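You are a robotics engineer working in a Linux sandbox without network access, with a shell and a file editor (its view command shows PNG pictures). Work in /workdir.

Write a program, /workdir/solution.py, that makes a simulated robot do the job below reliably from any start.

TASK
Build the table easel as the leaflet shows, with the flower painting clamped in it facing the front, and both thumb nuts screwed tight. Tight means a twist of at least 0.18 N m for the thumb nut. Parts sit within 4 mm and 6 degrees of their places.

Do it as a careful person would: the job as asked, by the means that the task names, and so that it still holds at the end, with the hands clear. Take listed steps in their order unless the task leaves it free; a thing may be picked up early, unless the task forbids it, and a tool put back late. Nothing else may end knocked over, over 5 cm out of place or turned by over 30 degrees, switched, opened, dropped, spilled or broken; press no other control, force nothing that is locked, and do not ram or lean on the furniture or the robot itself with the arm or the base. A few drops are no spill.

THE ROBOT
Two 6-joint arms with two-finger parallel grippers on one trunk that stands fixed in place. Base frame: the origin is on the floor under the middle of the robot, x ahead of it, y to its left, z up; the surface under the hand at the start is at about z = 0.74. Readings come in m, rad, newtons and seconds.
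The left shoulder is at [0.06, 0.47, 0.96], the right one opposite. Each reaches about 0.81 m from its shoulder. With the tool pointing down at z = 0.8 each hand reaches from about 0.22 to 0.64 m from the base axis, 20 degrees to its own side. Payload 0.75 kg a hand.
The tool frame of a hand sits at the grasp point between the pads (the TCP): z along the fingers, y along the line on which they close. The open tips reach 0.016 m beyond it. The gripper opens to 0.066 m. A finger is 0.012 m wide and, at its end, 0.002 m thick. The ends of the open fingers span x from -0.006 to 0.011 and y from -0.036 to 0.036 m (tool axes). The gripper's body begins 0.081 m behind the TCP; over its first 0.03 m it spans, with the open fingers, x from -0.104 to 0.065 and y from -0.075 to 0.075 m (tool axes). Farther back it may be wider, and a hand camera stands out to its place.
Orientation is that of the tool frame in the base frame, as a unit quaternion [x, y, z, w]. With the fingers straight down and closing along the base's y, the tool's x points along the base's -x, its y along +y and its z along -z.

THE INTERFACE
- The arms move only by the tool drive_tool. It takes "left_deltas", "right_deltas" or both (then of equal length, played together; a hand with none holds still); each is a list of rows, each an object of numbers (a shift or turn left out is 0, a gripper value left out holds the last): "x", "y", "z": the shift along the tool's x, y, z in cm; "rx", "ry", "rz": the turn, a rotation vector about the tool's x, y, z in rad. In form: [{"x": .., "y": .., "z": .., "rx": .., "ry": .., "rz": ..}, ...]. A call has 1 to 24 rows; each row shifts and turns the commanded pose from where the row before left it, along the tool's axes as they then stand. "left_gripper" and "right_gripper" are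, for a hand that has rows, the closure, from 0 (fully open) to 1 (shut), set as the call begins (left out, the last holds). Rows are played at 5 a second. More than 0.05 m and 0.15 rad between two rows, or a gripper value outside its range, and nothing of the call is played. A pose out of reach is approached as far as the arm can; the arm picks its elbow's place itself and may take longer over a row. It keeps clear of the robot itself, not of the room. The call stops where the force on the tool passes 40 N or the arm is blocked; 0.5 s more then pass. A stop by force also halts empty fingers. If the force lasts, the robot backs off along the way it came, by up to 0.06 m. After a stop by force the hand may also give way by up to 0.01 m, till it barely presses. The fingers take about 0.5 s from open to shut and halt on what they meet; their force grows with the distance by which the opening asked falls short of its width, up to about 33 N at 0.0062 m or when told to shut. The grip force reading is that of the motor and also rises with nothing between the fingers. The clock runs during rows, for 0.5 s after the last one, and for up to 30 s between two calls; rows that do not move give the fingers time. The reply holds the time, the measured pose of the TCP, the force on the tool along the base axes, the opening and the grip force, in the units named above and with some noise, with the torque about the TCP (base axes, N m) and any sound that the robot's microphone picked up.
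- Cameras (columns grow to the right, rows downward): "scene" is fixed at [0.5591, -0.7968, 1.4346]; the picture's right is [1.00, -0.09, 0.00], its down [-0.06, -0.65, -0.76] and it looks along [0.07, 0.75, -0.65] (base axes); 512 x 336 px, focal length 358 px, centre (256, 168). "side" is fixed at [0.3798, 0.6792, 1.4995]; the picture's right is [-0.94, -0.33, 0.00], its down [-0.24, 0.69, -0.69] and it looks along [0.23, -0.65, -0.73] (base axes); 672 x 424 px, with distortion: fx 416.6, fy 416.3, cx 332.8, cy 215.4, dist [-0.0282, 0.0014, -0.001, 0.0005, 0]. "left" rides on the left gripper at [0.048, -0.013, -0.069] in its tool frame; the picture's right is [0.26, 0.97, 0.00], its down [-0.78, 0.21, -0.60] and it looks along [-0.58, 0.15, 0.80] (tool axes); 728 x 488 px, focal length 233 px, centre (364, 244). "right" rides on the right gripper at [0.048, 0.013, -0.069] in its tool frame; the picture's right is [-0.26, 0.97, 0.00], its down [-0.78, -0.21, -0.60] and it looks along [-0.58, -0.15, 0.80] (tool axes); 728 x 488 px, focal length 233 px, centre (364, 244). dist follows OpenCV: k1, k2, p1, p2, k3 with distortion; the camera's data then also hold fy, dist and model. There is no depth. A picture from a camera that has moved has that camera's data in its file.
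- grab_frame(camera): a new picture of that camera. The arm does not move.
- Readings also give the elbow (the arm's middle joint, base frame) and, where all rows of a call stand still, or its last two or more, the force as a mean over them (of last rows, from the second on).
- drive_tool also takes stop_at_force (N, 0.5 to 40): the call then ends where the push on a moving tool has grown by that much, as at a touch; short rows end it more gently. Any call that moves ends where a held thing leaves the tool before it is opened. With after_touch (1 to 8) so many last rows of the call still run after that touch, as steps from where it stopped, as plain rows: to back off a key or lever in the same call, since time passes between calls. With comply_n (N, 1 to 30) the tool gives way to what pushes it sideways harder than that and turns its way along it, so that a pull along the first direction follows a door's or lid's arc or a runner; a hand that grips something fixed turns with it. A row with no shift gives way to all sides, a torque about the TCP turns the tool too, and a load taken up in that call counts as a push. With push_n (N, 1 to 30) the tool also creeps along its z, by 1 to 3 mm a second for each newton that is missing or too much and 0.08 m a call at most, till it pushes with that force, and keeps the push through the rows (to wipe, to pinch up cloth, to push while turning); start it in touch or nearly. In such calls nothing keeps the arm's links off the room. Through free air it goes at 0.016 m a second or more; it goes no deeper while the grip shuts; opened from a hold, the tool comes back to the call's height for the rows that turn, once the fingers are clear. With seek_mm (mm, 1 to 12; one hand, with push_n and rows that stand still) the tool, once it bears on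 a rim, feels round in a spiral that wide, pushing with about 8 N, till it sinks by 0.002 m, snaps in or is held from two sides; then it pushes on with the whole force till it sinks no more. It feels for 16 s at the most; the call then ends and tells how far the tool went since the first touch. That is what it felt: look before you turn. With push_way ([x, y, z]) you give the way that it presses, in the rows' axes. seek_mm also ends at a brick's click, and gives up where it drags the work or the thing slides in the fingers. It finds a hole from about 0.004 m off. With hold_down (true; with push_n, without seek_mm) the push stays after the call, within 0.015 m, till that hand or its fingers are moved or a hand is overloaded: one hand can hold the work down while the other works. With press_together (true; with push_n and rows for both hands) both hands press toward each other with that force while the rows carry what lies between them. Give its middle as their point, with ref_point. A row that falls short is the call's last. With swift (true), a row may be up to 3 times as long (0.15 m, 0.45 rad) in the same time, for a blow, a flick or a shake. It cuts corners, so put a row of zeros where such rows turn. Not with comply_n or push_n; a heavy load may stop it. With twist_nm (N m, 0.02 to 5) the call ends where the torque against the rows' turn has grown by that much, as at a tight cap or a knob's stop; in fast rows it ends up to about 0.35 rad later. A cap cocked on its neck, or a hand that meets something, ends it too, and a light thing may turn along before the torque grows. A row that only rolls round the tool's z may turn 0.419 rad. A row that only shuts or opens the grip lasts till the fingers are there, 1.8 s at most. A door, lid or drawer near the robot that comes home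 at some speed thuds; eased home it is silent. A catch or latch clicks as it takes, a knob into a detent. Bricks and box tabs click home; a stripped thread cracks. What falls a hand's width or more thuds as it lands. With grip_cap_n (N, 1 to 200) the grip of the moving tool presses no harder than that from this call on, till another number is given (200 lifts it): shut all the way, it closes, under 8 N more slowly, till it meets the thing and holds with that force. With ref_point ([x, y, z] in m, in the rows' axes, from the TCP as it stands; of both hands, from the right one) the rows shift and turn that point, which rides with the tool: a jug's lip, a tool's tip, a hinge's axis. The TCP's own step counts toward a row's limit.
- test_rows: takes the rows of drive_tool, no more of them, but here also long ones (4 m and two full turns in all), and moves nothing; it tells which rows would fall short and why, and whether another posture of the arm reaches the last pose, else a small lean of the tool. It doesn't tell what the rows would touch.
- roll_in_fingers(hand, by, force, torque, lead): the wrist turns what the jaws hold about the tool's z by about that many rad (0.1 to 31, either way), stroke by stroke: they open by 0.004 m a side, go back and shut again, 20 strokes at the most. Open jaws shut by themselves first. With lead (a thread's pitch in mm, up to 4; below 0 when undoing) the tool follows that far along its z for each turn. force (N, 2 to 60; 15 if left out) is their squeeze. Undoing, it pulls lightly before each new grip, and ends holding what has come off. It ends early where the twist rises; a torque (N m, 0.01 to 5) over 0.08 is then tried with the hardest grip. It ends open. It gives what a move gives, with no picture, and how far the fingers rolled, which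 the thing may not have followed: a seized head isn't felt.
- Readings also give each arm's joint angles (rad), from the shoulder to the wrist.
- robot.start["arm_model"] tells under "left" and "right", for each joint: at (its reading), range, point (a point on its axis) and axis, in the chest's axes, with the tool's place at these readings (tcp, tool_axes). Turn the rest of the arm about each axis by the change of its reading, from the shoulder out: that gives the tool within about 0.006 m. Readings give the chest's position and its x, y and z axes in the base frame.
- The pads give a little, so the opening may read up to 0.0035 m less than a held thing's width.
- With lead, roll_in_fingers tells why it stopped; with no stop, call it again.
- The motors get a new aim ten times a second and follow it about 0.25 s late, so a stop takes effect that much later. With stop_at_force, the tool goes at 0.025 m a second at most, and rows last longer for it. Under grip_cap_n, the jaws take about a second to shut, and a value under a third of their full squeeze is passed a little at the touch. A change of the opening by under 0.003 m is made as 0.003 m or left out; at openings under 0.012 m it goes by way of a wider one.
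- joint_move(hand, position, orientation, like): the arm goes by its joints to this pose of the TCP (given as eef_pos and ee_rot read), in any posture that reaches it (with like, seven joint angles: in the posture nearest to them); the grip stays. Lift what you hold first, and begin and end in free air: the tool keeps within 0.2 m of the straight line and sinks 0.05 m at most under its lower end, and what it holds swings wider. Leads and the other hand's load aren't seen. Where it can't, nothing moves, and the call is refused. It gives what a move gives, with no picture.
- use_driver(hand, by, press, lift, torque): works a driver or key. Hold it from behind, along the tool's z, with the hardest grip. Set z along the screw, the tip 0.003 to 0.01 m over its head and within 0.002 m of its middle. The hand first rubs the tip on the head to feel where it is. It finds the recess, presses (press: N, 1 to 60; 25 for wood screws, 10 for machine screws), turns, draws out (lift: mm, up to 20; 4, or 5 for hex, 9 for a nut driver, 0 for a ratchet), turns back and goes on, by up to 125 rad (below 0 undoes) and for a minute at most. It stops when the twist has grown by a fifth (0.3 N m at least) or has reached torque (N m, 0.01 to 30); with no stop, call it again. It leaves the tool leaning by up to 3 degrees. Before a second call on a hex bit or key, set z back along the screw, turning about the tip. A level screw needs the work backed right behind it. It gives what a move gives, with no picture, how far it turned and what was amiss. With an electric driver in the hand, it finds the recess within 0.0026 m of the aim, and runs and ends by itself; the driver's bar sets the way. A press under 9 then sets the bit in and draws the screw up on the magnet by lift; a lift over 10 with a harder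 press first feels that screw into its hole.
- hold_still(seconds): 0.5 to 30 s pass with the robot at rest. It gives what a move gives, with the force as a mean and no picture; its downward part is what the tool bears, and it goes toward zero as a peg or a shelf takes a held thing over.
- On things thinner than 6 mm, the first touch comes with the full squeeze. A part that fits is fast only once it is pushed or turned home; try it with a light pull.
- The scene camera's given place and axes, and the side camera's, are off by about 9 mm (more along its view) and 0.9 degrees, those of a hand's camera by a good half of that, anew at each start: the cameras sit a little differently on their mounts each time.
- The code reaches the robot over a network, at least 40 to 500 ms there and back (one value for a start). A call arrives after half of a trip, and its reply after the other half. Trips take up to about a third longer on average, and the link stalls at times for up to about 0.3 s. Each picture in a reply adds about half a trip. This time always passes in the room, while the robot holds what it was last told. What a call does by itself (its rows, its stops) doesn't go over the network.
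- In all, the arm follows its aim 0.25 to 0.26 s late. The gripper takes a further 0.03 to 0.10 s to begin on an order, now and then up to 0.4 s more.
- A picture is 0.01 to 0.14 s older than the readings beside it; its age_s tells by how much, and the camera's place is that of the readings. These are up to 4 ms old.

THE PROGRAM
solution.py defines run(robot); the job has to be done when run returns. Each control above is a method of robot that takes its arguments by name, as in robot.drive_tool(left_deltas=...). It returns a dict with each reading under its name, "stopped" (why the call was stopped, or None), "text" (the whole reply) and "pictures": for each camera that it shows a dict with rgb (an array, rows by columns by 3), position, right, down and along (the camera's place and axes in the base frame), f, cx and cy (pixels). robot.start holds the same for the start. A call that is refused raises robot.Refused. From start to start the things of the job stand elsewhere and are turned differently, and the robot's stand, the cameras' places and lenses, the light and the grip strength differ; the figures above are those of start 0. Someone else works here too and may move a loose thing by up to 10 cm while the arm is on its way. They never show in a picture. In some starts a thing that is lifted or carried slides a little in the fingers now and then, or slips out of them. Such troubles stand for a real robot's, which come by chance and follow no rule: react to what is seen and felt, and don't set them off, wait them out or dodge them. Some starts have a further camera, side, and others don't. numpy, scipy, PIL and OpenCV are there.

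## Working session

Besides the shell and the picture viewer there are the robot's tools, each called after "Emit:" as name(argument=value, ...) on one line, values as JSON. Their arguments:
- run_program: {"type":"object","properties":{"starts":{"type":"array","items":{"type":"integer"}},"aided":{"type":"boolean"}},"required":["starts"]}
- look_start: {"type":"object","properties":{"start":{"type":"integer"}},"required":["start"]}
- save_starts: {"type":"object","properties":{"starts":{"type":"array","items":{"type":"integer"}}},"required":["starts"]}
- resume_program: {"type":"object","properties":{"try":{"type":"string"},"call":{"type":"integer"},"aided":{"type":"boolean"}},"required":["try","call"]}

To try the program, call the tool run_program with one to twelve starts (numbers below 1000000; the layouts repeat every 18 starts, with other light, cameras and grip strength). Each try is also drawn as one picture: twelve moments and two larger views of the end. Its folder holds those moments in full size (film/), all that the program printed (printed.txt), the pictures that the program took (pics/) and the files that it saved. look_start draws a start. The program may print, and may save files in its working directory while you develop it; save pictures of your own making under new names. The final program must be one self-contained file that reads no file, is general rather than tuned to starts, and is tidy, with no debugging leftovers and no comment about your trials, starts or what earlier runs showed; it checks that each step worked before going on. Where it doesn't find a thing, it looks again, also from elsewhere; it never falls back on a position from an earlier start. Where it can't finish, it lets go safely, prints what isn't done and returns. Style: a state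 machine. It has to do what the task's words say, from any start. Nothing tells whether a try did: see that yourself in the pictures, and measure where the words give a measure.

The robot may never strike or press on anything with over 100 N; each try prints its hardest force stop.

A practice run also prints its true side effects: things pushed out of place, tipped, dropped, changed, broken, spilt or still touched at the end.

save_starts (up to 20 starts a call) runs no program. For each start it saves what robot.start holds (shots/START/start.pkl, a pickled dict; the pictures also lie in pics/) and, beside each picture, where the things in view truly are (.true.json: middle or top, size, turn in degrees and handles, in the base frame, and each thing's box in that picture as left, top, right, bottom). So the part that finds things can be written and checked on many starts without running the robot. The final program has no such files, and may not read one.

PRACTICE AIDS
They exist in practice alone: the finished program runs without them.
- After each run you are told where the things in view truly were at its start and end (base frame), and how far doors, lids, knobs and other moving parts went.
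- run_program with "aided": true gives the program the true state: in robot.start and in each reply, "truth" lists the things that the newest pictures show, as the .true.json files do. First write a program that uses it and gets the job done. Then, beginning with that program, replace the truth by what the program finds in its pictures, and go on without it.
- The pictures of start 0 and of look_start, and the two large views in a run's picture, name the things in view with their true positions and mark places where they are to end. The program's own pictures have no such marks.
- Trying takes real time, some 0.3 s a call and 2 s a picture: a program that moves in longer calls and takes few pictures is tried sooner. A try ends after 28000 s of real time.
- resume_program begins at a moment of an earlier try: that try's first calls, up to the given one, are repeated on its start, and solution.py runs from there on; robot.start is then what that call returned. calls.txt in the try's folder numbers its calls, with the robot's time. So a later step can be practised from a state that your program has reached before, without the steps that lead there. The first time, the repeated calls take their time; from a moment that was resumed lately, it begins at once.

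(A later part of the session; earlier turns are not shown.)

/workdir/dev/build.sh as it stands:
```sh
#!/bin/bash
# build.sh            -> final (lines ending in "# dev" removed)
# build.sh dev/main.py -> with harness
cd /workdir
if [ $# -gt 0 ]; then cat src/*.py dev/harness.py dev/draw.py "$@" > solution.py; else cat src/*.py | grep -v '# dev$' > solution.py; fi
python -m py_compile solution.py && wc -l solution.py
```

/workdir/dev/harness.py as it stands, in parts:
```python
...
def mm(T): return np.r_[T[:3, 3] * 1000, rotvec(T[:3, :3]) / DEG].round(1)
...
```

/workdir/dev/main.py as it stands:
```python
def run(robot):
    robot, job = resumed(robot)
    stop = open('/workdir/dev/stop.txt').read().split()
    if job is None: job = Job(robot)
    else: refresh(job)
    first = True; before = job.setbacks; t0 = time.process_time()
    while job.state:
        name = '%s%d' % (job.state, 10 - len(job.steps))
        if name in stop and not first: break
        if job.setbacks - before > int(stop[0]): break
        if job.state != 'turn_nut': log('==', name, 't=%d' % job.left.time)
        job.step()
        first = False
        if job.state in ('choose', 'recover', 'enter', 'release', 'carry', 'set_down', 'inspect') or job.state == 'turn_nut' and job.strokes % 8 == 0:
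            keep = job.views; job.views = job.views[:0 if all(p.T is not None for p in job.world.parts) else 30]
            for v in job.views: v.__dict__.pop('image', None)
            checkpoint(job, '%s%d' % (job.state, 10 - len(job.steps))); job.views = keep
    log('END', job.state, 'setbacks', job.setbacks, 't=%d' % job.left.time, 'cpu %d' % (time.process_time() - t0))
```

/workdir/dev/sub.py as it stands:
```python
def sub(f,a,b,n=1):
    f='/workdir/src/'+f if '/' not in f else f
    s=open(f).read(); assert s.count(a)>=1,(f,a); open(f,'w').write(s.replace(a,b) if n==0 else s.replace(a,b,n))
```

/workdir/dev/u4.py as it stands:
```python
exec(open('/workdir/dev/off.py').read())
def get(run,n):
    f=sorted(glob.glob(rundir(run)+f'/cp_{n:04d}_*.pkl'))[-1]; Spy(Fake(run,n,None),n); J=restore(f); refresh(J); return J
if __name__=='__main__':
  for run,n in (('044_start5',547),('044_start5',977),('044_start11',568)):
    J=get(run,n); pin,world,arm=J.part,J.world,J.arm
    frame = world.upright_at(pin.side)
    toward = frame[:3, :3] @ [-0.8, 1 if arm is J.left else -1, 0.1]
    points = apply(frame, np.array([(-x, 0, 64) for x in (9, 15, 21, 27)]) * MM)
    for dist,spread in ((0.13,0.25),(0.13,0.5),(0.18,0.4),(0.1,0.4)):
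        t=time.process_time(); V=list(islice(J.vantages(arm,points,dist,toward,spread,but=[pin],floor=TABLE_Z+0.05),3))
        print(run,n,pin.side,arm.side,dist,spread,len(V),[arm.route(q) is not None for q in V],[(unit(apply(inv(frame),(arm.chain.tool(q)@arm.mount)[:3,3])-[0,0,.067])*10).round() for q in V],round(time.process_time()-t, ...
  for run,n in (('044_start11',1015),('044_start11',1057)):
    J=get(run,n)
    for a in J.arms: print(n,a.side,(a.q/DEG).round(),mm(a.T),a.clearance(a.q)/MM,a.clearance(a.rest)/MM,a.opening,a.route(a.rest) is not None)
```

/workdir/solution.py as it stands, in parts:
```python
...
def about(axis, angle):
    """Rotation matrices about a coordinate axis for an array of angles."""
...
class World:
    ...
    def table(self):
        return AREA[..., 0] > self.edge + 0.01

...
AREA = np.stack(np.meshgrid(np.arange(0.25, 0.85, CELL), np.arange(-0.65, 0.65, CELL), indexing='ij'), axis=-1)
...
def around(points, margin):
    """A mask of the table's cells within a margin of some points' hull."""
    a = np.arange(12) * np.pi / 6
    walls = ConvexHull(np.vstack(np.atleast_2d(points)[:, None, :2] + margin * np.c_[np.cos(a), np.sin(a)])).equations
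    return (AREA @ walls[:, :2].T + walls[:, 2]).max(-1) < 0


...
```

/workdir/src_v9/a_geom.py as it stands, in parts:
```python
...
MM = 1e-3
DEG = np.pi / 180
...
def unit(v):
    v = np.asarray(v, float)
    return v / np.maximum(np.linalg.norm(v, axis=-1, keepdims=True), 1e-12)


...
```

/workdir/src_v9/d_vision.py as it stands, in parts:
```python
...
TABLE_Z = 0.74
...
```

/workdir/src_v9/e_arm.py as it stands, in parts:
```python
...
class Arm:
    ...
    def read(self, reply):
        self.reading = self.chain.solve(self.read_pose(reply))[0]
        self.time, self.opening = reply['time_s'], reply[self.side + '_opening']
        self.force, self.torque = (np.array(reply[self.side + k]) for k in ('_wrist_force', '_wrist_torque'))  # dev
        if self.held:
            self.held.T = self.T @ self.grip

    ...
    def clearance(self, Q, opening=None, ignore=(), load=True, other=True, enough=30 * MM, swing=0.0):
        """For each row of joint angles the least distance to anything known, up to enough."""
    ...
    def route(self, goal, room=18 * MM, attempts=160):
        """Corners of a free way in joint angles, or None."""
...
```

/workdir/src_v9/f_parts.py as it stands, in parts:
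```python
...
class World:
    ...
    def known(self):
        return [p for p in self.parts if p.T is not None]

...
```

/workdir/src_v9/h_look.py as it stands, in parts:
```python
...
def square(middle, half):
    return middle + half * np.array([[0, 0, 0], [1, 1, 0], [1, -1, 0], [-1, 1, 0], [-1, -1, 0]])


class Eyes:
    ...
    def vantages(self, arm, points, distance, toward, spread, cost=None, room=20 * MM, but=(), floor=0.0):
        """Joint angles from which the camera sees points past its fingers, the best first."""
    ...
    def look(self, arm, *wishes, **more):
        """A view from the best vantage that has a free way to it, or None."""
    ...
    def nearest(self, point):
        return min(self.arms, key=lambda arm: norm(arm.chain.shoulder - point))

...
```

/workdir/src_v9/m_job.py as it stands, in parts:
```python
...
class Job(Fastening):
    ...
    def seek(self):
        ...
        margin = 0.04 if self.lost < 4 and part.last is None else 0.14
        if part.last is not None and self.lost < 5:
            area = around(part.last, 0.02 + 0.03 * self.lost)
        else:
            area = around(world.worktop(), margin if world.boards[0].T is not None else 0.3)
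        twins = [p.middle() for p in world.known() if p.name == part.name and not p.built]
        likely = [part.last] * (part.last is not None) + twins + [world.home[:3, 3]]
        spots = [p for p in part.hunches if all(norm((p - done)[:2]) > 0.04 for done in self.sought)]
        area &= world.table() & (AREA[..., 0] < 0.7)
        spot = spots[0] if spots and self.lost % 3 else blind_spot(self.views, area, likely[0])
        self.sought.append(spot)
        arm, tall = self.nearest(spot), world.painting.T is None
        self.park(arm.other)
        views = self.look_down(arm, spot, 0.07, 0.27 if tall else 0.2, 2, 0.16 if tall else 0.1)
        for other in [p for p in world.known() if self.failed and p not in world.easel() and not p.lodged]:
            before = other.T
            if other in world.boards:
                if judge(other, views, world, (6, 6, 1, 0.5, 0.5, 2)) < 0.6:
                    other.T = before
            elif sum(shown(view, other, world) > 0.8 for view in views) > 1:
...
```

```bash
cd /workdir && sed -n 1,160p src/g_search.py; sed -n 216,353p src/g_search.py
```

```text
# ---------------------------------------------------------------- finding things

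CELL = 2.5 * MM
AREA = np.stack(np.meshgrid(np.arange(0.25, 0.85, CELL), np.arange(-0.65, 0.65, CELL), indexing='ij'), axis=-1)


def likeness(colours, material):
    """From 0 to 1: how much each colour looks like a material."""
    r, g, b = np.moveaxis(colours + 1, -1, 0)
    light, warm, red = (r + g + b) / 3, (r - b) / (r + b), (r - g) / (r + g)
    grey = ramp(np.abs(warm), 0.15, 0.08) * ramp(np.abs(red), 0.12, 0.06)
    brown = ramp(warm, 0.08, 0.16) * ramp(red, 0.3, 0.24) * ramp(red, 0.0, 0.04)
    if material == WOOD:
        return brown * ramp(light, 62, 85)
    if material == BOARD:
        return brown * (0.6 + 0.4 * ramp(light, 110, 80))
    if material == RED:
        return ramp(red, 0.25, 0.38)
    if material == KNOB:
        return grey * ramp(light, 110, 78)
    return ramp(warm, 0.2, 0.13) * ramp(light, 125, 150)


def cover(view, solids, grow=3):
    """A mask of the pixels that (pose, solid) pairs take up."""
    mask = np.zeros(view.rgb.shape[:2], np.uint8)
    for T, solid in solids:
        pixels, depth = view.project(apply(T, solid.corners))
        if depth.min() > 0:
            cv2.fillConvexPoly(mask, cv2.convexHull(np.clip(pixels, -2e4, 2e4).round().astype(np.int32)), 1)
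    return cv2.dilate(mask, np.ones((grow, grow), np.uint8)) > 0


def visible(view, points, bodies, slack=1 * MM):
    """Which points are in a view with no body or gripper in front of them."""
    pixels, depth = view.project(points)
    sight = points - view.T[:3, 3]
    far = cast(bodies + view.grippers(), view.T[:3, 3], unit(sight))[0]
    return (depth > 0.03) & view.inside(pixels, 8) & (far > np.linalg.norm(sight, axis=1) - slack)


def plan_view(views, material, z, bodies):
    """Over the table at height z: above 0 where the views agree on a material, as far as no known body hides it."""
    total, count = np.zeros(AREA.shape[:2]), np.zeros(AREA.shape[:2])
    for view in views:
        free = ~cover(view, [(b.T, s) for b in bodies + view.grippers() for s in b.shape.solids
                             if material == BOARD or s.material != BOARD])
        vote = free * (2.3 * likeness(view.colours(), material) - 1.3)
        pixels, depth = view.project(np.dstack([AREA, np.full(AREA.shape[:2], z)]))
        weight = view.inside(pixels) * (depth > 0.03) / (0.02 + depth ** 2)
        seen = sample(np.dstack([vote, 0.15 + 0.85 * free]).astype(np.float32), pixels)
        total, count = total + weight * seen[..., 0], count + weight * seen[..., 1]
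    return np.clip(total / (count + 1), -1, 1).astype(np.float32)


def footprint(half, yaw, rim):
    """For the cells about a turned rectangle's middle, how far each lies beyond its sides."""
    steps = np.arange(-int(norm(half + rim) / CELL), int(norm(half + rim) / CELL) + 1) * CELL
    return np.abs(np.stack(np.meshgrid(steps, steps, indexing='ij'), axis=-1) @ about(2, yaw)[:2, :2]) - half


def around(points, margin):
    """A mask of the table's cells within a margin of some points' hull."""
    a = np.arange(12) * np.pi / 6
    walls = ConvexHull(np.vstack(np.atleast_2d(points)[:, None, :2] + margin * np.c_[np.cos(a), np.sin(a)])).equations
    return (AREA @ walls[:, :2].T + walls[:, 2]).max(-1) < 0


def guesses(part, rest, views, world, area):
    """Groups of poses (xy, turn) in which the part's footprint fills a patch of its colour, the likeliest first."""
    own = np.vstack([apply(rest, s.corners) for s in part.shape.solids if s.material == part.material])
    lowest, half = apply(rest, part.shape.corners)[:, 2].min(), np.ptp(own, axis=0)[:2] / 2
    offset = (apply(rest, (part.shape.low + part.shape.high) / 2) - (own.min(0) + own.max(0)) / 2)[:2]
    height = 6 * MM + max((own[:, 2].min() + 2 * own[:, 2].max()) / 3, own[:, 2].max() - 10 * MM) - lowest
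    heights = [8 * MM] if part.material == BOARD else [height, height / 2] if height > 60 * MM else [height]
    others, small = [p for p in world.known() if p is not part], half.max() < 20 * MM
    plan = np.min([plan_view(views, part.material, TABLE_Z + h, others) for h in heights], axis=0)
    if small:  # it may lie on the bare table and not on a board
        plan = np.maximum(plan, plan_view(views, part.material, TABLE_Z + height - 7 * MM, others))
    if small and part.origin is not None:  # it may have fallen onto the base's plate
        others[0] = Body('beam', BEAM, world.base.T)
        on_plate = plan_view(views, part.material, TABLE_Z + height + 14 * MM, others)
        plan = np.where(around(world.base.corners(), 1 * MM), on_plate, plan)
    rim = np.clip(0.6 * half.min(), 5 * MM, 12 * MM)
    yaws = [0] if small else np.arange(0, np.pi, 4 * DEG)
    scores = []
    for yaw in yaws:
        out = footprint(half, yaw, rim)
        inside, ring = out.max(-1) <= 0, (out.max(-1) > CELL) & (out.max(-1) < rim + CELL)
        ends = ring & (out[..., half.argmax()] > CELL)
        full, beyond = (cv2.filter2D(plan, -1, kernel.astype(np.float32), borderType=cv2.BORDER_CONSTANT) for kernel in
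                        (inside / inside.sum(), 0.5 * ring / ring.sum() + 0.15 * ends / max(ends.sum(), 1)))
        scores.append(np.where(full > 0.05, full - beyond, -1))
    score, which = np.where(area, np.max(scores, axis=0), -1), np.argmax(scores, axis=0)
    turns = np.arange(part.halves) * np.pi if not small else np.arange(1 if abs(rest[2, 2]) > 0.9 else 8) * np.pi / 4
    places = []
    for _ in range(5 if len(turns) > 2 else 8):
        cell = np.unravel_index(score.argmax(), score.shape)
        if score[cell] < 0.25:
            break
        places.append([(AREA[cell] + about(2, yaw)[:2, :2] @ offset, about(2, yaw) @ rest[:3, :3])
                       for yaw in yaws[which[cell]] + np.array(turns)])
        score[np.linalg.norm(AREA - AREA[cell], axis=-1) < max(25 * MM, 0.3 * half.max())] = -1
    return places


def jitter(views, exact=0):
    """The slack that the arms' readings leave to the cameras; the first few views are taken as exact."""
    return [Slack([view], (0.6, 0.12)) for view in views[exact:]]


def refit(part, views, world, sigma, wide=False, exact=0):
    """Fit one part, within sigma along and about the room's axes. Gives the share of its edges that was found."""
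    poses, bodies = [v.T for v in views], world.known()
    if wide:
        hunt(views, Slack([part], sigma, pose(part.middle())), bodies)
    share, _ = fit(views, [part], [Slack([part], sigma, pose(part.middle()))] + jitter(views, exact), bodies)[part]
    put(views, poses)
    return share


def filled(part, views, world):
    """How much the part's faces, where they should show, have its colour."""
    values = []
    for view in views:
        own = np.vstack([s.corners for s in part.shape.solids if s.material == part.material])
        mix = np.random.default_rng(0).dirichlet(np.full(len(own), 1.5 / len(own)), 150)
        pixels, depth = view.project(apply(part.T, mix @ own * 0.85 + own.mean(0) * 0.15))
        pixels, bodies = pixels[view.inside(pixels) & (depth > 0.02)], world.known() + view.grippers()
        _, _, material, which = cast(bodies, view.T[:3, 3], view.rays(pixels))
        pixels = pixels[(which == bodies.index(part)) & (material == part.material)].round().astype(int)
        values.extend(likeness(view.rgb[pixels[:, 1], pixels[:, 0]] * view.gain, part.material))
    return np.sum(values) / (len(values) + 3)


def confirm(part, view, world, sigma):
    """Fit a part near where it is believed to be, and say from 0 to 1 how sure it is to be there.

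    Where its edges do not show but its colour does, it is left as it was.
    """
    before = part.T
    results = [(0.5 * ramp(filled(part, [view], world), 0.1, 0.35) * (part.material == KNOB), before)]
    for wide in (False, True):
        if max(r[0] for r in results) < 0.8:
            part.T = before
            share = refit(part, [view], world, sigma, wide, 1) * min(1, 0.6 + filled(part, [view], world))
            results.append(((share - 0.05 * wide) * (norm(gap(part.T, before)[:3]) < 12 * MM), part.T))
    log('  confirm', [round(float(r[0]), 2) for r in results])  # dev
    match, part.T = max(results, key=lambda r: r[0])
    return match


def spilt(part, views, world):
    """From 0 to 1: how far the patch of colour that the part lies in reaches beyond it and its like."""
    values = []
    for view in views:
        own = cover(view, [(part.T, s) for s in part.shape.solids], 1)
        known = cover(view, [(b.T, s) for b in world.known() for s in b.shape.solids if s.material == part.material], 7)

def search(part, views, world, area, hint=None, least=0.45):
    """Look for a part in some views and set its pose, None if it is not there. Says whether it was found."""
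    results = [(0.0, 0.0, None)]

    def weigh(odd, *sigma):
        results.append((judge(part, views, world, *sigma) - odd, odd, part.T))
        results.sort(key=lambda r: -r[0])

    if hint is not None:
        part.T = hint
        weigh(-0.35 if part in world.boards else -0.05, (3, 3, 2, 2, 2, 2))
    for rest in part.rests:
        part.T = None
        for group in guesses(part, rest, views, world, area) if results[0][0] < 0.8 else ():
            for xy, R in group if results[0][0] < 0.88 else ():
                world.lay(part, xy, R)
                weigh(0.15 * (part in world.nuts and rest is not part.rests[0]))
    for worth, odd, part.T in results[:2] if results[0][0] < 0.88 else ():
        if part.T is not None and part not in world.boards:
            weigh(odd + 0.05, (4, 4, 3, 12, 12, 4))
    part.worth = results[0][0]  # dev
    part.hunches = [T[:3, 3] for worth, _, T in results if worth > 0.25]
    part.T = results[0][2] if results[0][0] > least else None
    return part.T is not None


def blind_spot(views, area, likely):
    """The place in an area of the table, near a likely point, that the views have shown least from nearby."""
    ground = np.dstack([AREA, np.full(area.shape, TABLE_Z + 0.02)])
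    count = np.linalg.norm(AREA - likely[:2], axis=-1) / 0.15
    for view in views:
        free = ~cover(view, [(b.T, s) for b in view.grippers() for s in b.shape.solids], 15)
        pixels, depth = view.project(ground)
        good = ramp(depth, 0.35, 0.2) * ramp(unit(view.T[:3, 3] - ground)[..., 2], 0.5, 0.85) * (depth > 0.03)
        count += good * view.inside(pixels, 30) * sample(free.astype(np.uint8), pixels)
    gaps = cv2.GaussianBlur(area * np.exp(-count), (0, 0), 0.03 / CELL) * area
    return ground[np.unravel_index(gaps.argmax(), gaps.shape)]


def painted(painting, face, views, world):
    """Whether the painting's front (-1) or back (1) bears a picture; None if the views do not show that face."""
    grid, colours = np.mgrid[-60:61:6, 25:100:5].reshape(2, -1).T, np.zeros((0, 3))
    points = apply(painting.T, np.c_[np.full(len(grid), 7.5 * face), grid] * MM)
    for view in views:
        facing = unit(points - view.T[:3, 3]) @ painting.T[:3, 0] * face < -0.25
        pixels = view.project(points[facing & visible(view, points, world.known())])[0].round().astype(int)
        colours = np.vstack([colours, view.rgb[pixels[:, 1], pixels[:, 0]] * view.gain])
    if len(colours) < 100:
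        return None
    hues = colours / (colours.mean(1, keepdims=True) + 1)
    log('painted', np.mean(np.linalg.norm(hues - np.median(hues, axis=0), axis=1) > 0.15))  # dev
    return bool(np.mean(np.linalg.norm(hues - np.median(hues, axis=0), axis=1) > 0.15) > 0.04)


def standing_out(pin, view, world):
    """Slide a built pin along its hole to where its head covers most red. Gives how red that is, and how far out."""
    outs, eye = np.arange(-1, 16.1, 0.25) * MM, view.T[:3, 3]
    poses = [world.place(pin, pin.side, out) for out in outs]
    rows, columns = np.nonzero(cover(view, [(T, PIN.solids[1]) for T in poses[::8]], 5))
    rays = view.rays(np.c_[columns, rows])
    r, g, _ = view.colours()[rows, columns].T + 1
    red = ramp((r - g) / (r + g), 0.3, 0.45)
    behind = cast([b for b in world.known() if b is not pin] + view.grippers(), eye, rays)[0]
    heads = []
    for T in poses:
        far, _, material = PIN.cast(apply(inv(T), eye), rays @ T[:3, :3])
        heads.append((far < behind) & (material == RED))
    best = np.argmax(heads @ (2 * red - 1))
    pin.T = poses[best]
    return heads[best] @ red / (heads[best].sum() + 10), max(outs[best], 0.0)


def shown(view, part, world):
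    """The share of a part that is in a view and not hidden by other things."""
    points = apply(part.T, part.shape.hull[::len(part.shape.hull) // 40 + 1])
    return np.mean(visible(view, points, [b for b in world.known() if b is not part], 8 * MM))


# ---------------------------------------------------------------- calibration

def white_balance(views):
    """Gains that turn the table, the commonest dull colour on it, into a middle grey."""
    points = AREA[60:200:3, 60:-60:3].reshape(-1, 2)
    points, colours = np.c_[points, np.full(len(points), TABLE_Z)], []
    for view in views:
        pixels, depth = view.project(points)
        pixels = pixels[view.inside(pixels) & (depth > 0.05)].round().astype(int)
        colours.extend(view.rgb[pixels[:, 1], pixels[:, 0]].astype(float) + 1)
    colours = np.array(colours)
    colours = colours[colours.mean(1) > 0.55 * np.percentile(colours.mean(1), 75)]
    warm = colours[:, 0] / colours[:, 2]
    return 120 / np.median(colours[warm <= np.percentile(warm, 50)], axis=0)


def fit_mount(arm, views):
    """The camera's pose on the hand and its spread, from the fingers, which stay dark in every picture."""
    view, aloft = copy(views[0]), pose(3 * Z)
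    view.__dict__.pop('image', None)
    grey = np.max([v.colours().mean(2) for v in views], axis=0)
    view.rgb, view.gain = np.dstack([np.minimum(grey, 135)] * 3), np.ones(3)
    view.T, view.riders, view.others = aloft @ arm.given_mount, [], []
    fingers = arm.gripper(aloft)[:2]
    slack = Slack(fingers, (6, 0.7), view.T)
    hunt([view], slack, fingers, blurs=(14, 8, 4, 2))
    shares = fit([view], fingers, [slack], fingers, (12, 8, 5, 3, 2))
    if min(share for share, _ in shares.values()) < 0.6:
        raise Trouble(f'the {arm.side} camera does not show its fingers clearly')
    return inv(fingers[0].T @ pose(Y * arm.opening / 2)) @ view.T, slack.spread


def calibrate(arms, mounts, sightings, base):
    """Joint offsets, camera mounts and the base's pose from sightings (view, camera in the base's frame, spread)."""
    rest = base.T

    def unpack(x):
        for k, arm in enumerate(arms):
            own = x[3 + 12 * k:15 + 12 * k]
            arm.offset, arm.mount = own[:6], mounts[arm][0] @ pose(own[6:9], rot(own[9:]))
        base.T = nudged(rest, np.array([x[0], x[1], 0, 0, 0, x[2]]))

    def weights(spread, floor):
        return np.linalg.inv(np.linalg.cholesky(spread + np.diag(np.repeat(floor, 3) * UNITS) ** 2))

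    def errors(x):
        unpack(x)
        out = []
        for k, arm in enumerate(arms):
            out += [arm.offset / (np.array([1.5, 0.5, 0.5, 2.5, 1.5, 1.5]) * DEG),
                    weights(mounts[arm][1], (0.1, 0.02)) @ x[9 + 12 * k:15 + 12 * k]]
        for view, seen, spread in sightings:
            T = view.arm.chain.tool(view.reading + view.arm.offset) @ view.arm.mount
            out.append(weights(spread, (0.5, 0.1)) @ gap(inv(base.T @ seen) @ T, np.eye(4)))
        return np.concatenate(out)

    start = np.r_[np.zeros(3), np.concatenate([np.r_[arm.offset, np.zeros(6)] for arm in arms])]
    result = least_squares(errors, start, loss='soft_l1', f_scale=2, x_scale=0.01)
    return np.linalg.norm(errors(result.x)[24:].reshape(-1, 6), axis=1)
```

```bash
cd /workdir && cat src/h_look.py
```

```text
# ---------------------------------------------------------------- looking

def square(middle, half):
    return middle + half * np.array([[0, 0, 0], [1, 1, 0], [1, -1, 0], [-1, 1, 0], [-1, -1, 0]])


class Eyes:
    """Takes the hand cameras to where they see something."""

    def __init__(self, robot):
        self.robot, self.world = robot, World()
        self.arms = self.left, self.right = [Arm(side, robot, self.world) for side in ('left', 'right')]
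        self.left.other, self.right.other = self.right, self.left
        self.dice = np.random.default_rng(0)

    def vantages(self, arm, points, distance, toward, spread, cost=None, room=20 * MM, but=(), floor=0.0):
        """Joint angles from which the camera sees points past its fingers, the best first."""
        points, count, dice = np.atleast_2d(points), 4000, self.dice
        ways = unit(unit(toward) + spread * dice.normal(size=(count, 3)) * dice.random((count, 1)))
        across = unit(np.cross(ways, dice.normal(size=(count, 3))))
        spots = about(0, -dice.uniform(0.2, 0.6, count)) @ about(1, dice.normal(0, 0.12, count))
        ranges = distance * dice.uniform(0.9, 1.4, count)
        cameras = np.tile(np.eye(4), (count, 1, 1))
        cameras[:, :3, :3] = np.stack([across, np.cross(-ways, across), -ways], axis=-1) @ spots
        cameras[:, :3, 3] = points.mean(0) + ways * ranges[:, None]
        tools = cameras @ inv(arm.mount)
        Q, margin = arm.chain.solve(tools)
        lens = arm.lens
        pixels = lens.project((points - cameras[:, None, :3, 3]) @ cameras[:, :3, :3])[0]
        fingers = cover(lens, [(b.T, s) for b in arm.gripper(inv(arm.mount))[:2] for s in b.shape.solids], 21)
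        hidden = ~lens.inside(pixels, 25) | (sample(fingers.astype(np.uint8), pixels) > 0)
        costs = (1 - ways @ unit(toward)) * 3 / max(spread, 0.3) + 2 * ranges / distance + 4 * hidden.mean(1)
        costs += 0.25 * np.linalg.norm((Q - arm.q) * [1.5, 1.5, 1.5, 1, 1, 0.6], axis=1) if cost is None else cost(Q)
        order = [k for k in np.argsort(costs) if margin[k] > 0.08 and tools[k, 2, 3] > floor]
        bodies = [b for b in self.world.known() + arm.other.gripper(arm.other.T) if b not in but]
        for k in order[:400]:
            sight = points - cameras[k, :3, 3]
            free = cast(bodies, cameras[k, :3, 3], unit(sight))[0] > np.linalg.norm(sight, axis=1) - 10 * MM
            if free.mean() > 0.74 and arm.clearance(Q[k])[0] >= room:
                yield Q[k]

    def look(self, arm, *wishes, **more):
        """A view from the best vantage that has a free way to it, or None."""
        for q in islice(self.vantages(arm, *wishes, **more), 3):
            corners = arm.route(q)
            if corners:
                arm.travel(q, corners)
                return arm.view()
        return None

    def park(self, arm):
        """Take an arm out of the other one's way, with an empty hand wide open."""
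        if norm(arm.rest - arm.q) > 0.1:
            arm.travel(arm.rest)
        if not arm.held and arm.opening < FULL_OPENING - 5 * MM:
            arm.set_jaws(FULL_OPENING)

    def varied_views(self, arm, point, distance, count, earlier=(), floor=0.0):
        """Views of a point from postures as unlike each other as can be."""
        views = list(earlier)
        for _ in range(count):
            taken = np.array([v.reading for v in views] + [arm.reading])

            def sameness(Q):
                return -2.0 * np.minimum(cdist(Q * [2, 2, 2, 1, 1, 0.7], taken * [2, 2, 2, 1, 1, 0.7]).min(1), 1.6)

            toward = Z + 0.6 * unit((arm.chain.shoulder - point) * [1, 1, 0])
            view = self.look(arm, square(point, 0.08), distance, toward, 0.8, sameness, but=[self.world.base],
                             floor=floor)
            views += [view] if view else []
        return views[len(earlier):]

    def update(self, views):
        for view in views:
            view.T = view.arm.chain.tool(view.reading + view.arm.offset) @ view.arm.mount
            view.riders, view.gain = view.arm.gripper(inv(view.arm.mount))[:2], view.arm.gain
            view.__dict__.pop('image', None)

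    def sight_base(self, view, doubt):
        """The camera's pose in the base's frame, with its spread, or None."""
        base, rest = self.world.base, self.world.base.T
        hunt([view], Slack([base], doubt, view.T), [base])
        slack = Slack([base], (15, 5), view.T)
        share, points = fit([view], [base], [slack], self.world.known(), (12, 8, 6, 4, 3, 2))[base]
        seen, base.T = inv(base.T) @ view.T, rest
        return (view, seen, slack.spread) if share > 0.6 and points > 60 else None

    def calibrate(self):
        """Find the base, and from it and the fingers where the cameras and the hands truly are."""
        base, views, mounts = self.world.base, [], {}
        for arm in self.arms:
            self.park(arm)
        for middle in ([0.52, 0, TABLE_Z], [0.55, 0.15, TABLE_Z], [0.55, -0.15, TABLE_Z]):
            for arm in self.arms:
                views += self.varied_views(arm, np.array(middle), 0.32, 3, floor=TABLE_Z + 0.2)
                self.park(arm)
                own = [v for v in views if v.arm is arm]
                arm.gain = white_balance(own)
                self.update(own)
                mounts[arm] = fit_mount(arm, own)
                arm.mount = mounts[arm][0]
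            self.update(views)
            if any(search(base, [view], self.world, around(np.array(middle), 0.4)) for view in views[::-1]):
                break
        else:
            raise Trouble('the base is nowhere in view')
        self.world.lay(base, base.middle()[:2], about(2, heading(base.T[:3, 0])))
        for doubt in ((6, 2.5), (3, 0.8), None, (2, 0.5)):
            if doubt is None:
                for arm in self.arms:
                    views += self.varied_views(arm, base.middle(), 0.24, 3, [v for v in views if v.arm is arm],
                                               floor=TABLE_Z + 0.15)
                    self.park(arm)
                continue
            sightings = [s for s in (self.sight_base(view, doubt) for view in views) if s]
            errors = calibrate(self.arms, mounts, sightings, base)
            self.update(views)
        for arm in self.arms:
            if sum(s[0].arm is arm and error < 6 for s, error in zip(sightings, errors)) < 3:
                raise Trouble(f'the {arm.side} camera\'s views of the base do not agree')
        return views

    def nearest(self, point):
        return min(self.arms, key=lambda arm: norm(arm.chain.shoulder - point))

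    def look_down(self, arm, point, half, distance, count=2, floor=0.075, but=()):
        """Views of a patch from above, from different sides."""
        back = unit((arm.chain.shoulder - point) * [1, 1, 0])
        aside = self.dice.uniform(0.6, 1.3) * self.dice.choice([-1, 1])
        views = [self.look(arm, square(point, half), distance, Z + 0.6 * about(2, angle) @ back, 0.3, but=but,
                           floor=TABLE_Z + floor) for angle in (aside, -aside, 0)[:count]]
        return [view for view in views if view]

    def account(self, views, margin):
        """Search the views for what is missing, within a margin of the kit and of where it last was."""
        world, painting, board = self.world, self.world.painting, self.world.boards[1]
        reach = np.min([np.linalg.norm(AREA - arm.chain.shoulder[:2], axis=-1) for arm in self.arms], axis=0) < 0.72
        for part in [p for p in world.parts[1:] if p.T is None]:
            large = part.last is None and (part is painting or part in world.boards)
            haunts = np.vstack([world.worktop()] + [part.last] * (part.last is not None))
            area = around(haunts, 0.35 if large else margin)
            least = 0.35 if part in world.boards else 0.5 if margin < 0.06 else 0.6
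            if not search(part, views, world, world.table() & reach & area, part.T, least) and large:
                return
            if part is painting and part.T is not None:
                if painted(part, -1, views, world) is False or painted(part, 1, views, world):
                    part.T = part.T @ turn(Z, np.pi)
                if large and board.T is None:
                    board.T = part.T @ inv(IN_HOLDER)

    def sight_easel(self, view):
        """Fit the easel in a view, from where it was and after a wider search. Gives the share of its edges found."""
        world, results = self.world, []
        for doubt in (0, 2, 4):
            if doubt:
                hunt([view], world.easel_slacks(doubt)[0], world.known())
            shares = fit([view], world.easel(), world.easel_slacks(2), world.known(), (7, 5, 3, 2, 2))
            results.append((overall(shares), [p.T for p in world.easel()]))
            if results[-1][0] > 0.75:
                break
        log('sight', [round(float(r[0]), 2) for r in results])  # dev
        share, poses = max(results, key=lambda r: r[0])
        put(world.easel(), poses)
        return share

    def find_easel(self, arm):
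        """Look at the base and set the easel's pose. Gives how far that has changed, as a step in the room."""
        world, base, before = self.world, self.world.base, self.world.base.T
        for attempt in range(3):
            spot = apply(before, [-0.02, 0, 0.03])
            toward = Z - before[:3, 0] * 0.8 + 0.4 * unit(arm.chain.shoulder - spot) + 0.2 * self.dice.normal(size=3)
            view = self.look(arm, square(spot, 0.07), 0.22 + 0.05 * attempt, toward, 0.3, but=world.easel(),
                             floor=TABLE_Z + 0.13)
            for wide in (False, True) if view else ():
                if wide:
                    base.T = None
                    world.rebuild()
                    if not search(base, [view], world, around(spot, 0.15)):
                        continue
                    world.lay(base, base.middle()[:2], about(2, heading(base.T[:3, 0])))
                    world.rebuild()
                if self.sight_easel(view) > 0.5:
                    log('easel', mm(base.T), mm(inv(before) @ base.T))  # dev
                    return base.T @ inv(before)
            base.T = before
            world.rebuild()
        raise Trouble('the base is not to be seen')
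```

```bash
cd /workdir && sed -n 60,170p src/e_arm.py; sed -n 229,365p src/e_arm.py
```

```text
        """The aim has been set anew to about where the tool is."""
        self.centre, self.x[self.SKEW] = pose(self.chain.tool(q)[:3, 3]), 0
        self.doubt[self.SKEW] = self.doubt[:, self.SKEW] = 0
        self.doubt[self.SKEW, self.SKEW] = np.diag(np.repeat([7, 1], 3) * UNITS) ** 2

    def levers(self, q):
        elbow, wrist, _ = self.chain.joints(q)
        middles = (wrist + self.chain.tool(q)[:3, 3]) / 2, (elbow + wrist) / 2, (self.chain.shoulder + elbow) / 2
        masses = [1, 1, 1, 1, 1, 1], [0, 0.7, 0.7, 0, 0, 0], [0, 0.8, 0, 0, 0, 0]
        return sum(self.chain.jacobian(q, middle)[2] * mass for middle, mass in zip(middles, masses))

    def joints(self, q, way):
        return self.levers(q) * self.x[self.SAG] + way * self.x[self.PLAY] + self.x[self.LOCAL]

    def aim(self, q, way):
        return nudged(self.centre, self.x[self.SKEW]) @ inv(self.centre) @ self.chain.tool(q + self.joints(q, way))

    def age(self, travel):
        keep = np.ones(24)
        keep[self.LOCAL] = np.exp(-travel / 0.6)
        noise = np.r_[np.repeat([0.1, 0.01], 3) * UNITS, np.zeros(12),
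                      np.sqrt(0.04 ** 2 + 0.15 ** 2 * (1 - keep[self.LOCAL] ** 2)) * DEG]
        self.x, self.doubt = self.x * keep, self.doubt * np.outer(keep, keep) + np.diag(noise ** 2)

    def learn(self, q, way, short, which, noise=JERK):
        """Some joints, on their way, stopped short of q."""
        H = np.c_[np.linalg.inv(self.chain.jacobian(q, self.centre[:3, 3])), np.diag(self.levers(q)), np.diag(way),
                  np.eye(6)][which]
        gain = self.doubt @ H.T @ np.linalg.inv(H @ self.doubt @ H.T + np.diag(1.3 * noise[which]) ** 2)
        self.x, self.doubt = self.x + gain @ short[which], self.doubt - gain @ H @ self.doubt


class Arm:
    """One arm in true joint angles q: the readings plus the offsets that calibration finds."""

    def __init__(self, side, robot, world):
        start = robot.start
        self.side, self.robot, self.world, self.other = side, robot, world, None
        self.chain = Chain(start['arm_model'][side], np.array(start['chest position']))
        self.offset, self.gain = np.zeros(6), np.ones(3)
        self.given_mount = self.mount = inv(self.read_pose(start)) @ camera_pose(start['pictures'][side])
        self.lens = View(start['pictures'][side], np.eye(4), self.gain)
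        self.held = self.grip = self.span = None
        out, sight = (unit([1, -k * np.sign(self.chain.shoulder[1]), 0]) for k in (0.25, 1.6))
        parked = pose(self.chain.shoulder + 0.33 * out + 0.08 * Z, np.column_stack([-sight, np.cross(sight, -Z), -Z]))
        self.rest = self.chain.solve(parked)[0]  # hand down and high, with its camera toward the easel
        self.claim = []  # joint angles that this arm is about to pass through
        self.read(start)
        self.aim, self.asked = self.read_pose(start), self.opening
        self.lead = Lead(self.chain, self.reading)

    def read_pose(self, reply):
        return pose(reply[self.side + '_eef_pos'], Rotation.from_quat(reply[self.side + '_ee_rot']).as_matrix())

    def read(self, reply):
        self.reading = self.chain.solve(self.read_pose(reply))[0]
        self.time, self.opening = reply['time_s'], reply[self.side + '_opening']
        self.force, self.torque = (np.array(reply[self.side + k]) for k in ('_wrist_force', '_wrist_torque'))  # dev
        if self.held:
            self.held.T = self.T @ self.grip

    @property
    def q(self):
        return self.reading + self.offset

    @property
    def T(self):
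        return self.chain.tool(self.q)

    def hold(self, body):
        self.span = self.span if body is self.held else self.opening
        self.held, self.grip = body, body and inv(self.T) @ body.T

    def gripper(self, T):
        fingers = [Body('finger', FINGERS[s], T @ pose(s * Y * self.opening / 2)) for s in (-1, 1)]
        return fingers + [Body('housing', HOUSING, T)]

    def view(self):
        view = View(self.robot.grab_frame(camera=self.side)['pictures'][self.side], self.T @ self.mount, self.gain)
        view.riders, view.others = self.gripper(inv(self.mount))[:2], self.other.gripper(self.other.T)
        view.reading, view.arm = self.reading, self
        return view

    # ---- moving

    def send(self, aims, **options):
        """Play poses as rows. Says whether all were played."""
        rows = []
        for T in aims:
            step = inv(self.aim) @ T
            shift, spin = step[:3, 3], rotvec(step[:3, :3])
            count = int(max(norm(shift) / 0.048, norm(spin) / 0.145)) + 1
            for k in range(count):
                row = np.r_[100 * shift @ rot(spin * k / count), spin] / count
                rows.append(dict(zip(('x', 'y', 'z', 'rx', 'ry', 'rz'), map(float, row))))
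            self.aim = T
        options[self.side + '_gripper'] = float(np.clip(1 - self.asked / FULL_OPENING, 0, 1))
        for k in range(0, len(rows), 24):
            reply = self.robot.drive_tool(**{self.side + '_deltas': rows[k:k + 24]}, **options)
            self.read(reply)
            self.other.read(reply)
            self.halt = reply['stopped'] or next((key for key in reply if 'out of reach' in key), None)
            if self.halt:
                self.aim = self.read_pose(reply)
                self.lead.restart(self.reading)
            if self.held and self.opening < 0.6 * self.span:
                raise Trouble(f'the {self.held.name} has left the fingers')
            if self.halt:
                return False
        return True

    def set_jaws(self, opening, rows=3, **options):
        self.asked = opening
        return self.send([self.aim] * rows, **options)

    # ---- keeping clear

    def bulk(self, Q, opening=None, load=True, swing=0.0):
        """Balls that fill the hand, the forearm and the load, which may swing by some angle: centres, radii."""
        half = (self.opening if opening is None else opening) / 2
        parts = [HOUSING_BALLS] + [(FINGER_BALLS + [0, half, 0, 0]) * [1, s, 1, 1] for s in (-1, 1)]
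        if self.held and load:
            points = apply(self.grip, self.held.shape.hull)
            parts.append(np.c_[points, 1 * MM + swing * np.linalg.norm(points - PADS, axis=1)])
        parts, T = np.vstack(parts), self.chain.tool(Q)
        elbow, wrist, _ = self.chain.joints(Q)
        forearm = wrist[:, None] + np.linspace(0.15, 1, 7)[:, None] * (elbow - wrist)[:, None]
        hand = parts[:, :3] @ T[:, :3, :3].transpose(0, 2, 1) + T[:, None, :3, 3]
        return np.concatenate([hand, forearm], axis=1), np.r_[parts[:, 3], np.full(7, 38 * MM)]

    def sweep(self):
        """The load at the places that it is about to pass."""
        return [Body('load', self.held.shape, self.chain.tool(q) @ self.grip) for q in self.claim if self.held]

    def clearance(self, Q, opening=None, ignore=(), load=True, other=True, enough=30 * MM, swing=0.0):
        """For each row of joint angles the least distance to anything known, up to enough."""
        centres, radii = self.bulk(np.atleast_2d(Q), opening, load, swing)
        radii = np.broadcast_to(radii, centres.shape[:2])
        least = np.minimum(centres[..., 2] - radii - TABLE_Z, enough)
        for body in self.world.known() + FURNITURE + self.other.sweep():
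            if body is not self.held and body not in ignore:
                local = apply(inv(body.T), centres)
                near = np.maximum(body.shape.low - local, local - body.shape.high).max(-1) - radii < least
                least[near] = np.minimum(least[near], body.shape.distance(local[near]) - radii[near])
        if other:
            theirs, sizes = self.other.bulk(np.array([self.other.q, *self.other.claim]), load=False)
            theirs, sizes = np.vstack(theirs[:, sizes > 4 * MM]), np.tile(sizes[sizes > 4 * MM], len(theirs))
            near = np.maximum(theirs.min(0) - centres, centres - theirs.max(0)).max(-1) < 0.13
            apart = (cdist(centres[near], theirs) - sizes).min(1) - radii[near]
            least[near] = np.minimum(least[near], apart - 10 * MM)
        return least.min(1)

    def between(self, a, b, step):
        """Joint angles from a to b (b included), so close that nothing on the hand moves over step at a time."""
        count = int(norm((b - a) * LEVERS) / step) + 1
        return a + np.linspace(0, 1, count + 1)[1:, None] * (b - a)

    def detour(self, q, target, attempt, dice):
        """Joint angles to try from q: at first up and back with the hand's bearing kept, later freer and freer."""
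        if attempt > 12 and dice.random() < 0.5:
            high = np.r_[target[0], -0.3, 1.4, target[3:]] + dice.normal(size=6) * [0.3, 0.2, 0.2, 0.6, 0.4, 0.6]
            new = q + (high - q) * dice.random(6) ** 0.5 * (dice.random(6) < 0.6)
            return np.clip(new, self.chain.low, self.chain.high)
        T = self.chain.tool(q)
        inward = unit((self.chain.shoulder - T[:3, 3]) * [1, 1, 0])
        weights = dice.random(3) ** 2 if attempt > 3 else np.array([1, 0.3 * (attempt // 2), 0.3])
        shift = (0.04 + 0.14 * dice.random()) * unit(weights @ [Z, -T[:3, 2], inward])
        new, margin = self.chain.solve(nudged(T, np.r_[shift, dice.normal(size=3) * min(0.004 * attempt, 0.4)]))
        return new if margin > 0 else q

    def roominess(self, goal, room):
        """A test whether rows of joint angles keep room from everything, but near where the arm is and near its goal.

        A long load gets more room, as it may droop in the fingers.
        """
        ends = np.array([self.q, goal])
        swings = {0.0, SWING * ramp(room, 7 * MM, 18 * MM) * bool(self.held)}
        tight = {swing: self.clearance(ends, enough=room + 1 * MM, swing=swing) - 1 * MM for swing in swings}

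        def fair(Q):
            away = cdist(self.chain.tool(Q)[:, :3, 3], self.chain.tool(ends)[:, :3, 3])
            needed = {swing: np.minimum((tight[swing] + (0.15 + swing) * away).min(1), room) for swing in swings}
            return np.all([self.clearance(Q, enough=room, swing=s) + 1e-6 >= needed[s] for s in swings], axis=0)
        return fair

    def route(self, goal, room=18 * MM, attempts=160):
        """Corners of a free way in joint angles, or None."""
        start, dice, fair = self.q, np.random.default_rng(attempts), self.roominess(goal, room)

        def free(a, b):
            return fair(self.between(a, b, 12 * MM)).all()

        if free(start, goal):
            return [goal]
        trees = [[[start]], [[goal]]]
        for attempt in range(attempts):
            mine, theirs = trees[attempt % 2], trees[1 - attempt % 2]
            way = mine[0 if attempt < 12 else int(len(mine) * dice.random() ** 0.7)]
            Q = self.between(way[-1], self.detour(way[-1], theirs[0][0], attempt, dice), 12 * MM)
            Q = Q[np.cumprod(fair(Q)) > 0]
            if len(Q) > 2:
                mine.append(way + [Q[-1]])
                for rest in sorted(theirs, key=lambda w: norm(w[-1] - Q[-1]))[:3]:
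                    if free(Q[-1], rest[-1]):
                        corners = (mine[-1] + rest[::-1])[::1 if attempt % 2 == 0 else -1]
                        for k in range(len(corners) - 2, 0, -1):
                            if free(corners[k - 1], corners[k + 1]):
                                del corners[k]
                        return corners[1:]
        return None

    def exposure(self, corners, ceiling):
        """How much of a way the load spends above a ceiling or near the table's edge, and a little for its length."""
        Q = np.vstack([corners[0]] + [self.between(a, b, 20 * MM) for a, b in zip(corners, corners[1:])])
        x, _, z = (self.chain.tool(Q) @ np.r_[apply(inv(self.T), self.held.middle()), 1])[:, :3].T
        risk = 0.3 + np.maximum(z - ceiling, 0) / 0.15 + np.maximum(self.world.edge + 0.06 - x, 0) / 0.03
        return np.linalg.norm(np.diff(Q, axis=0) * LEVERS, axis=1) @ (risk[1:] + risk[:-1]) / 2

    def over_the_table(self, corners):
        """Bend a way, as far as ample room is left, so that the load is carried low and not past the table's edge."""
        dice, fair = np.random.default_rng(0), self.roominess(corners[-1], 28 * MM)
        ceiling = self.chain.tool(np.array([self.q, corners[-1]]))[:, 2, 3].max() + 0.03
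        way = [self.q] + [q for a, b in zip([self.q] + corners, corners) for q in self.between(a, b, 0.3)]
        before = self.exposure(way, ceiling)
        for attempt in range(200 * (len(way) - 2)):
            k = 1 + attempt % (len(way) - 2)
            a, q, b = way[k - 1:k + 2]
            q = q + dice.random() ** 2 * ((a + b) / 2 - q) + dice.normal(size=6) * 0.04 * dice.random() / LEVERS
            q = np.clip(q, self.chain.low + 0.05, self.chain.high - 0.05)
            if self.exposure([a, q, b], ceiling) < 0.97 * self.exposure(way[k - 1:k + 2], ceiling):
                if all(fair(self.between(*ends, 12 * MM)).all() for ends in ((a, q), (q, b))):
                    way[k] = q
        return way[1:] if self.exposure(way, ceiling) < 0.8 * before else corners

    def travel(self, goal, corners=None):
        """Go to joint angles by a free way, easing in and out at its corners."""
        corners = corners or self.route(goal) or self.route(goal, 12 * MM, 500) or self.route(goal, 7 * MM, 1000)
        if corners is None:
            raise Trouble(f'the {self.side} arm finds no free way')
        corners, path = self.over_the_table(corners) if self.held else corners, []
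        for a, b in zip([self.q] + corners, corners):
            count = len(self.between(a, b, (22 if self.held else 32) * MM)) + 2
            speed = np.minimum(np.minimum(np.arange(count) + 1, count - np.arange(count)), 3)
            path.extend(a + (np.cumsum(speed) / speed.sum())[:, None] * (b - a))
        if not self.follow(path):
            raise Trouble(f'the {self.side} arm was stopped on its way: {self.halt}')
```

```bash
cd /workdir && ls runs/067_start375 | grep cp_; cat > dev/u51.py <<'E'
exec(open('/workdir/dev/u4.py').read().split("if __name__")[0])
J=get('067_start375',107); w=J.world
print(J.state, J.lost, J.failed)
for a in J.arms: print(a.side,(a.q/DEG).round(),mm(a.T),a.clearance(a.q)/MM,a.opening,a.held,a.claim, a.mount[:3,3])
spot=np.array([0.49,-0.33,0.76]); arm=J.nearest(spot)
back = unit((arm.chain.shoulder - spot) * [1, 1, 0])
V=list(islice(J.vantages(arm,square(spot,0.07),0.2,Z+0.6*back,0.3,floor=TABLE_Z+0.1),3))
print(len(V),[arm.route(q) is not None for q in V])
for p in w.known(): print(p.name, mm(p.T))
E
python dev/u51.py; sed -n '95,112p' runs/067_start375/calls.txt; tail -12 runs/067_start375/log.txt
```

```text
cp_0062_choose0@2019_3823_3913_10412_3853_-3915_10380.pkl
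cp_0087_choose0@2959_3800_3913_10398_3867_-3915_10422.pkl
cp_0092_choose0@3093_3798_3916_10401_4354_-2333_8722.pkl
cp_0103_recover0@3303_3796_3919_10404_4922_-3093_8037.pkl
cp_0107_choose0@3409_3796_3920_10405_3867_-3922_10420.pkl
choose 20 take
left [-14.  -6. 100.  -0.  85.  44.] [ 378.8  390.7 1041.7   86.6  157.4   -0.1] [30.] 0.0658 None [] [ 0.  -0.  -0.1]
right [ 14.  -6. 100.  -0.  84. -44.] [ 381.5 -391.2 1043.   -86.7  156.3   -0.6] [30.] 0.066 None [] [ 0.1  0.  -0.1]
0 []
base [527.7 -36.1 739.9   0.1  -0.3  21.6]
painting [626.6 205.  749.5  -0.1  -1.6   0.8]
upright board [ 481.9 -326.1  741.5   -0.    -0.1   -3.8]
ledge [ 425.1  173.2  749.2    0.1    0.  -175.6]
clamp [517.4 202.8 749.8   0.1  -1.4   1.2]
upright [ 561.1 -204.1  766.1   72.7   66.5  -70.8]
head rail [588.2 229.4 749.7   0.   -2.9   3.6]
rail board [520.7 202.6 740.7   0.2  -0.    1.3]
stop pin [ 599.9 -400.7  742.5   -1.3   -1.3    1.8]
stop pin [ 386.2 -244.   748.9   -0.1    2.1    0.7]
thumb nut [ 429.6 -414.6  751.7    1.8    0.2    2.3]
thumb nut [ 418.2 -346.1  751.5    2.6    0.3   -1.2]
95 316.7 s grab_frame
96 319.1 s drive_tool
97 320.4 s drive_tool
98 320.7 s grab_frame
99 323.1 s drive_tool
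100 324.5 s drive_tool
101 325.9 s drive_tool
102 328.0 s drive_tool
103 330.3 s drive_tool
104 332.0 s drive_tool
105 334.8 s drive_tool
106 339.2 s drive_tool
107 340.9 s drive_tool
108 372.3 s drive_tool
109 375.2 s drive_tool
110 377.4 s drive_tool
[107] == seek0 t=340
[107] seek upright [ 490. -330.  760.] ba95 pa85 up78 le96 cl92 up0 up97 he99 ra129 st85 st82 th85 th83
[107] == choose0 t=340
[107] == seek0 t=340
[107] seek upright [ 490. -330.  760.] ba95 pa85 up78 le96 cl92 up0 up97 he99 ra129 st85 st82 th85 th83
[107] == choose0 t=340
[107] == seek0 t=340
[107] seek upright [ 490. -330.  760.] ba95 pa85 up78 le96 cl92 up0 up97 he99 ra129 st85 st82 th85 th83
[107] == choose0 t=340
[107] == seek0 t=340
[107] == give_up0 t=340
[110] END None setbacks 1 t=377 cpu 268
```

```bash
cd /workdir && cat dev/sub.py && python - <<'E'
exec(open('/workdir/dev/sub.py').read())
sub('h_look.py', '''        """Views of a patch from above, from different sides."""
        back = unit((arm.chain.shoulder - point) * [1, 1, 0])
        aside = self.dice.uniform(0.6, 1.3) * self.dice.choice([-1, 1])
        views = [self.look(arm, square(point, half), distance, Z + 0.6 * about(2, angle) @ back, 0.3, but=but,
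                           floor=TABLE_Z + floor) for angle in (aside, -aside, 0)[:count]]
        return [view for view in views if view]
''', '''        """Views of a patch from above, from different sides. If things on it hide the patch, their tops will do."""
        back, views = unit((arm.chain.shoulder - point) * [1, 1, 0]), []
        aside = self.dice.uniform(0.6, 1.3) * self.dice.choice([-1, 1])
        for angle in (aside, -aside, 0)[:count]:
            toward = Z + 0.6 * about(2, angle) @ back
            for lift, spread in ((0, 0.3), (0.03, 0.5)):
                view = self.look(arm, square(point + lift * Z, half), distance, toward, spread, but=but,
                                 floor=TABLE_Z + floor)
                if view:
                    views.append(view)
                    break
        return views
''')
sub('m_job.py', '''        area &= world.table() & (AREA[..., 0] < 0.7)
''', '''        area &= world.table() & (AREA[..., 0] < 0.7)
        for done in self.sought:
            area &= ~around(done, 0.02)
''')
E
grep -n "look_down" src/*.py; cat > dev/lint.py <<'E'
import ast,re,collections
s=open('/workdir/solution.py').read(); t=ast.parse(s)
st={n.attr for n in ast.walk(t) if isinstance(n,ast.Attribute) and isinstance(n.ctx,ast.Store)}
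ld={n.attr for n in ast.walk(t) if isinstance(n,ast.Attribute) and isinstance(n.ctx,ast.Load)}
print('attrs never read',st-ld)
w=collections.Counter(re.findall(r'\w+',s))
names={n.name for n in ast.walk(t) if isinstance(n,(ast.FunctionDef,ast.ClassDef))}|{n.id for n in ast.walk(t) if isinstance(n,ast.Name)}|{a.asname or a.name for n in ast.walk(t) if isinstance(n,(ast.Import,ast.ImportFrom)) for a in n.names}
import builtins
print('names once',sorted(n for n in names if w[n]==1 and not hasattr(builtins,n)))
print('dev words',[k for k in ('log','snap','truth','pickle','traceback','checkpoint','dev','imwrite') if w[k]], 'open(' in s)
print('long',[i+1 for i,l in enumerate(s.split('\n')) if len(l)>120])
E
dev/build.sh && python dev/lint.py; dev/build.sh dev/main.py; echo "14 spot2" > dev/stop.txt
```

```text
def sub(f,a,b,n=1):
    f='/workdir/src/'+f if '/' not in f else f
    s=open(f).read(); assert s.count(a)>=1,(f,a); open(f,'w').write(s.replace(a,b) if n==0 else s.replace(a,b,n))
src/h_look.py:128:    def look_down(self, arm, point, half, distance, count=2, floor=0.075, but=()):
src/k_place.py:75:        views = self.look_down(self.arm, part.middle(), 0.5 * radius, 0.12 + radius, 2, but=[part])
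src/m_job.py:66:        views = self.look_down(arm, spot, 0.07, 0.27 if tall else 0.2, 2, 0.16 if tall else 0.1)
2689 solution.py
attrs never read set()
names once ['__len__']
dev words [] False
long []
2882 solution.py
```

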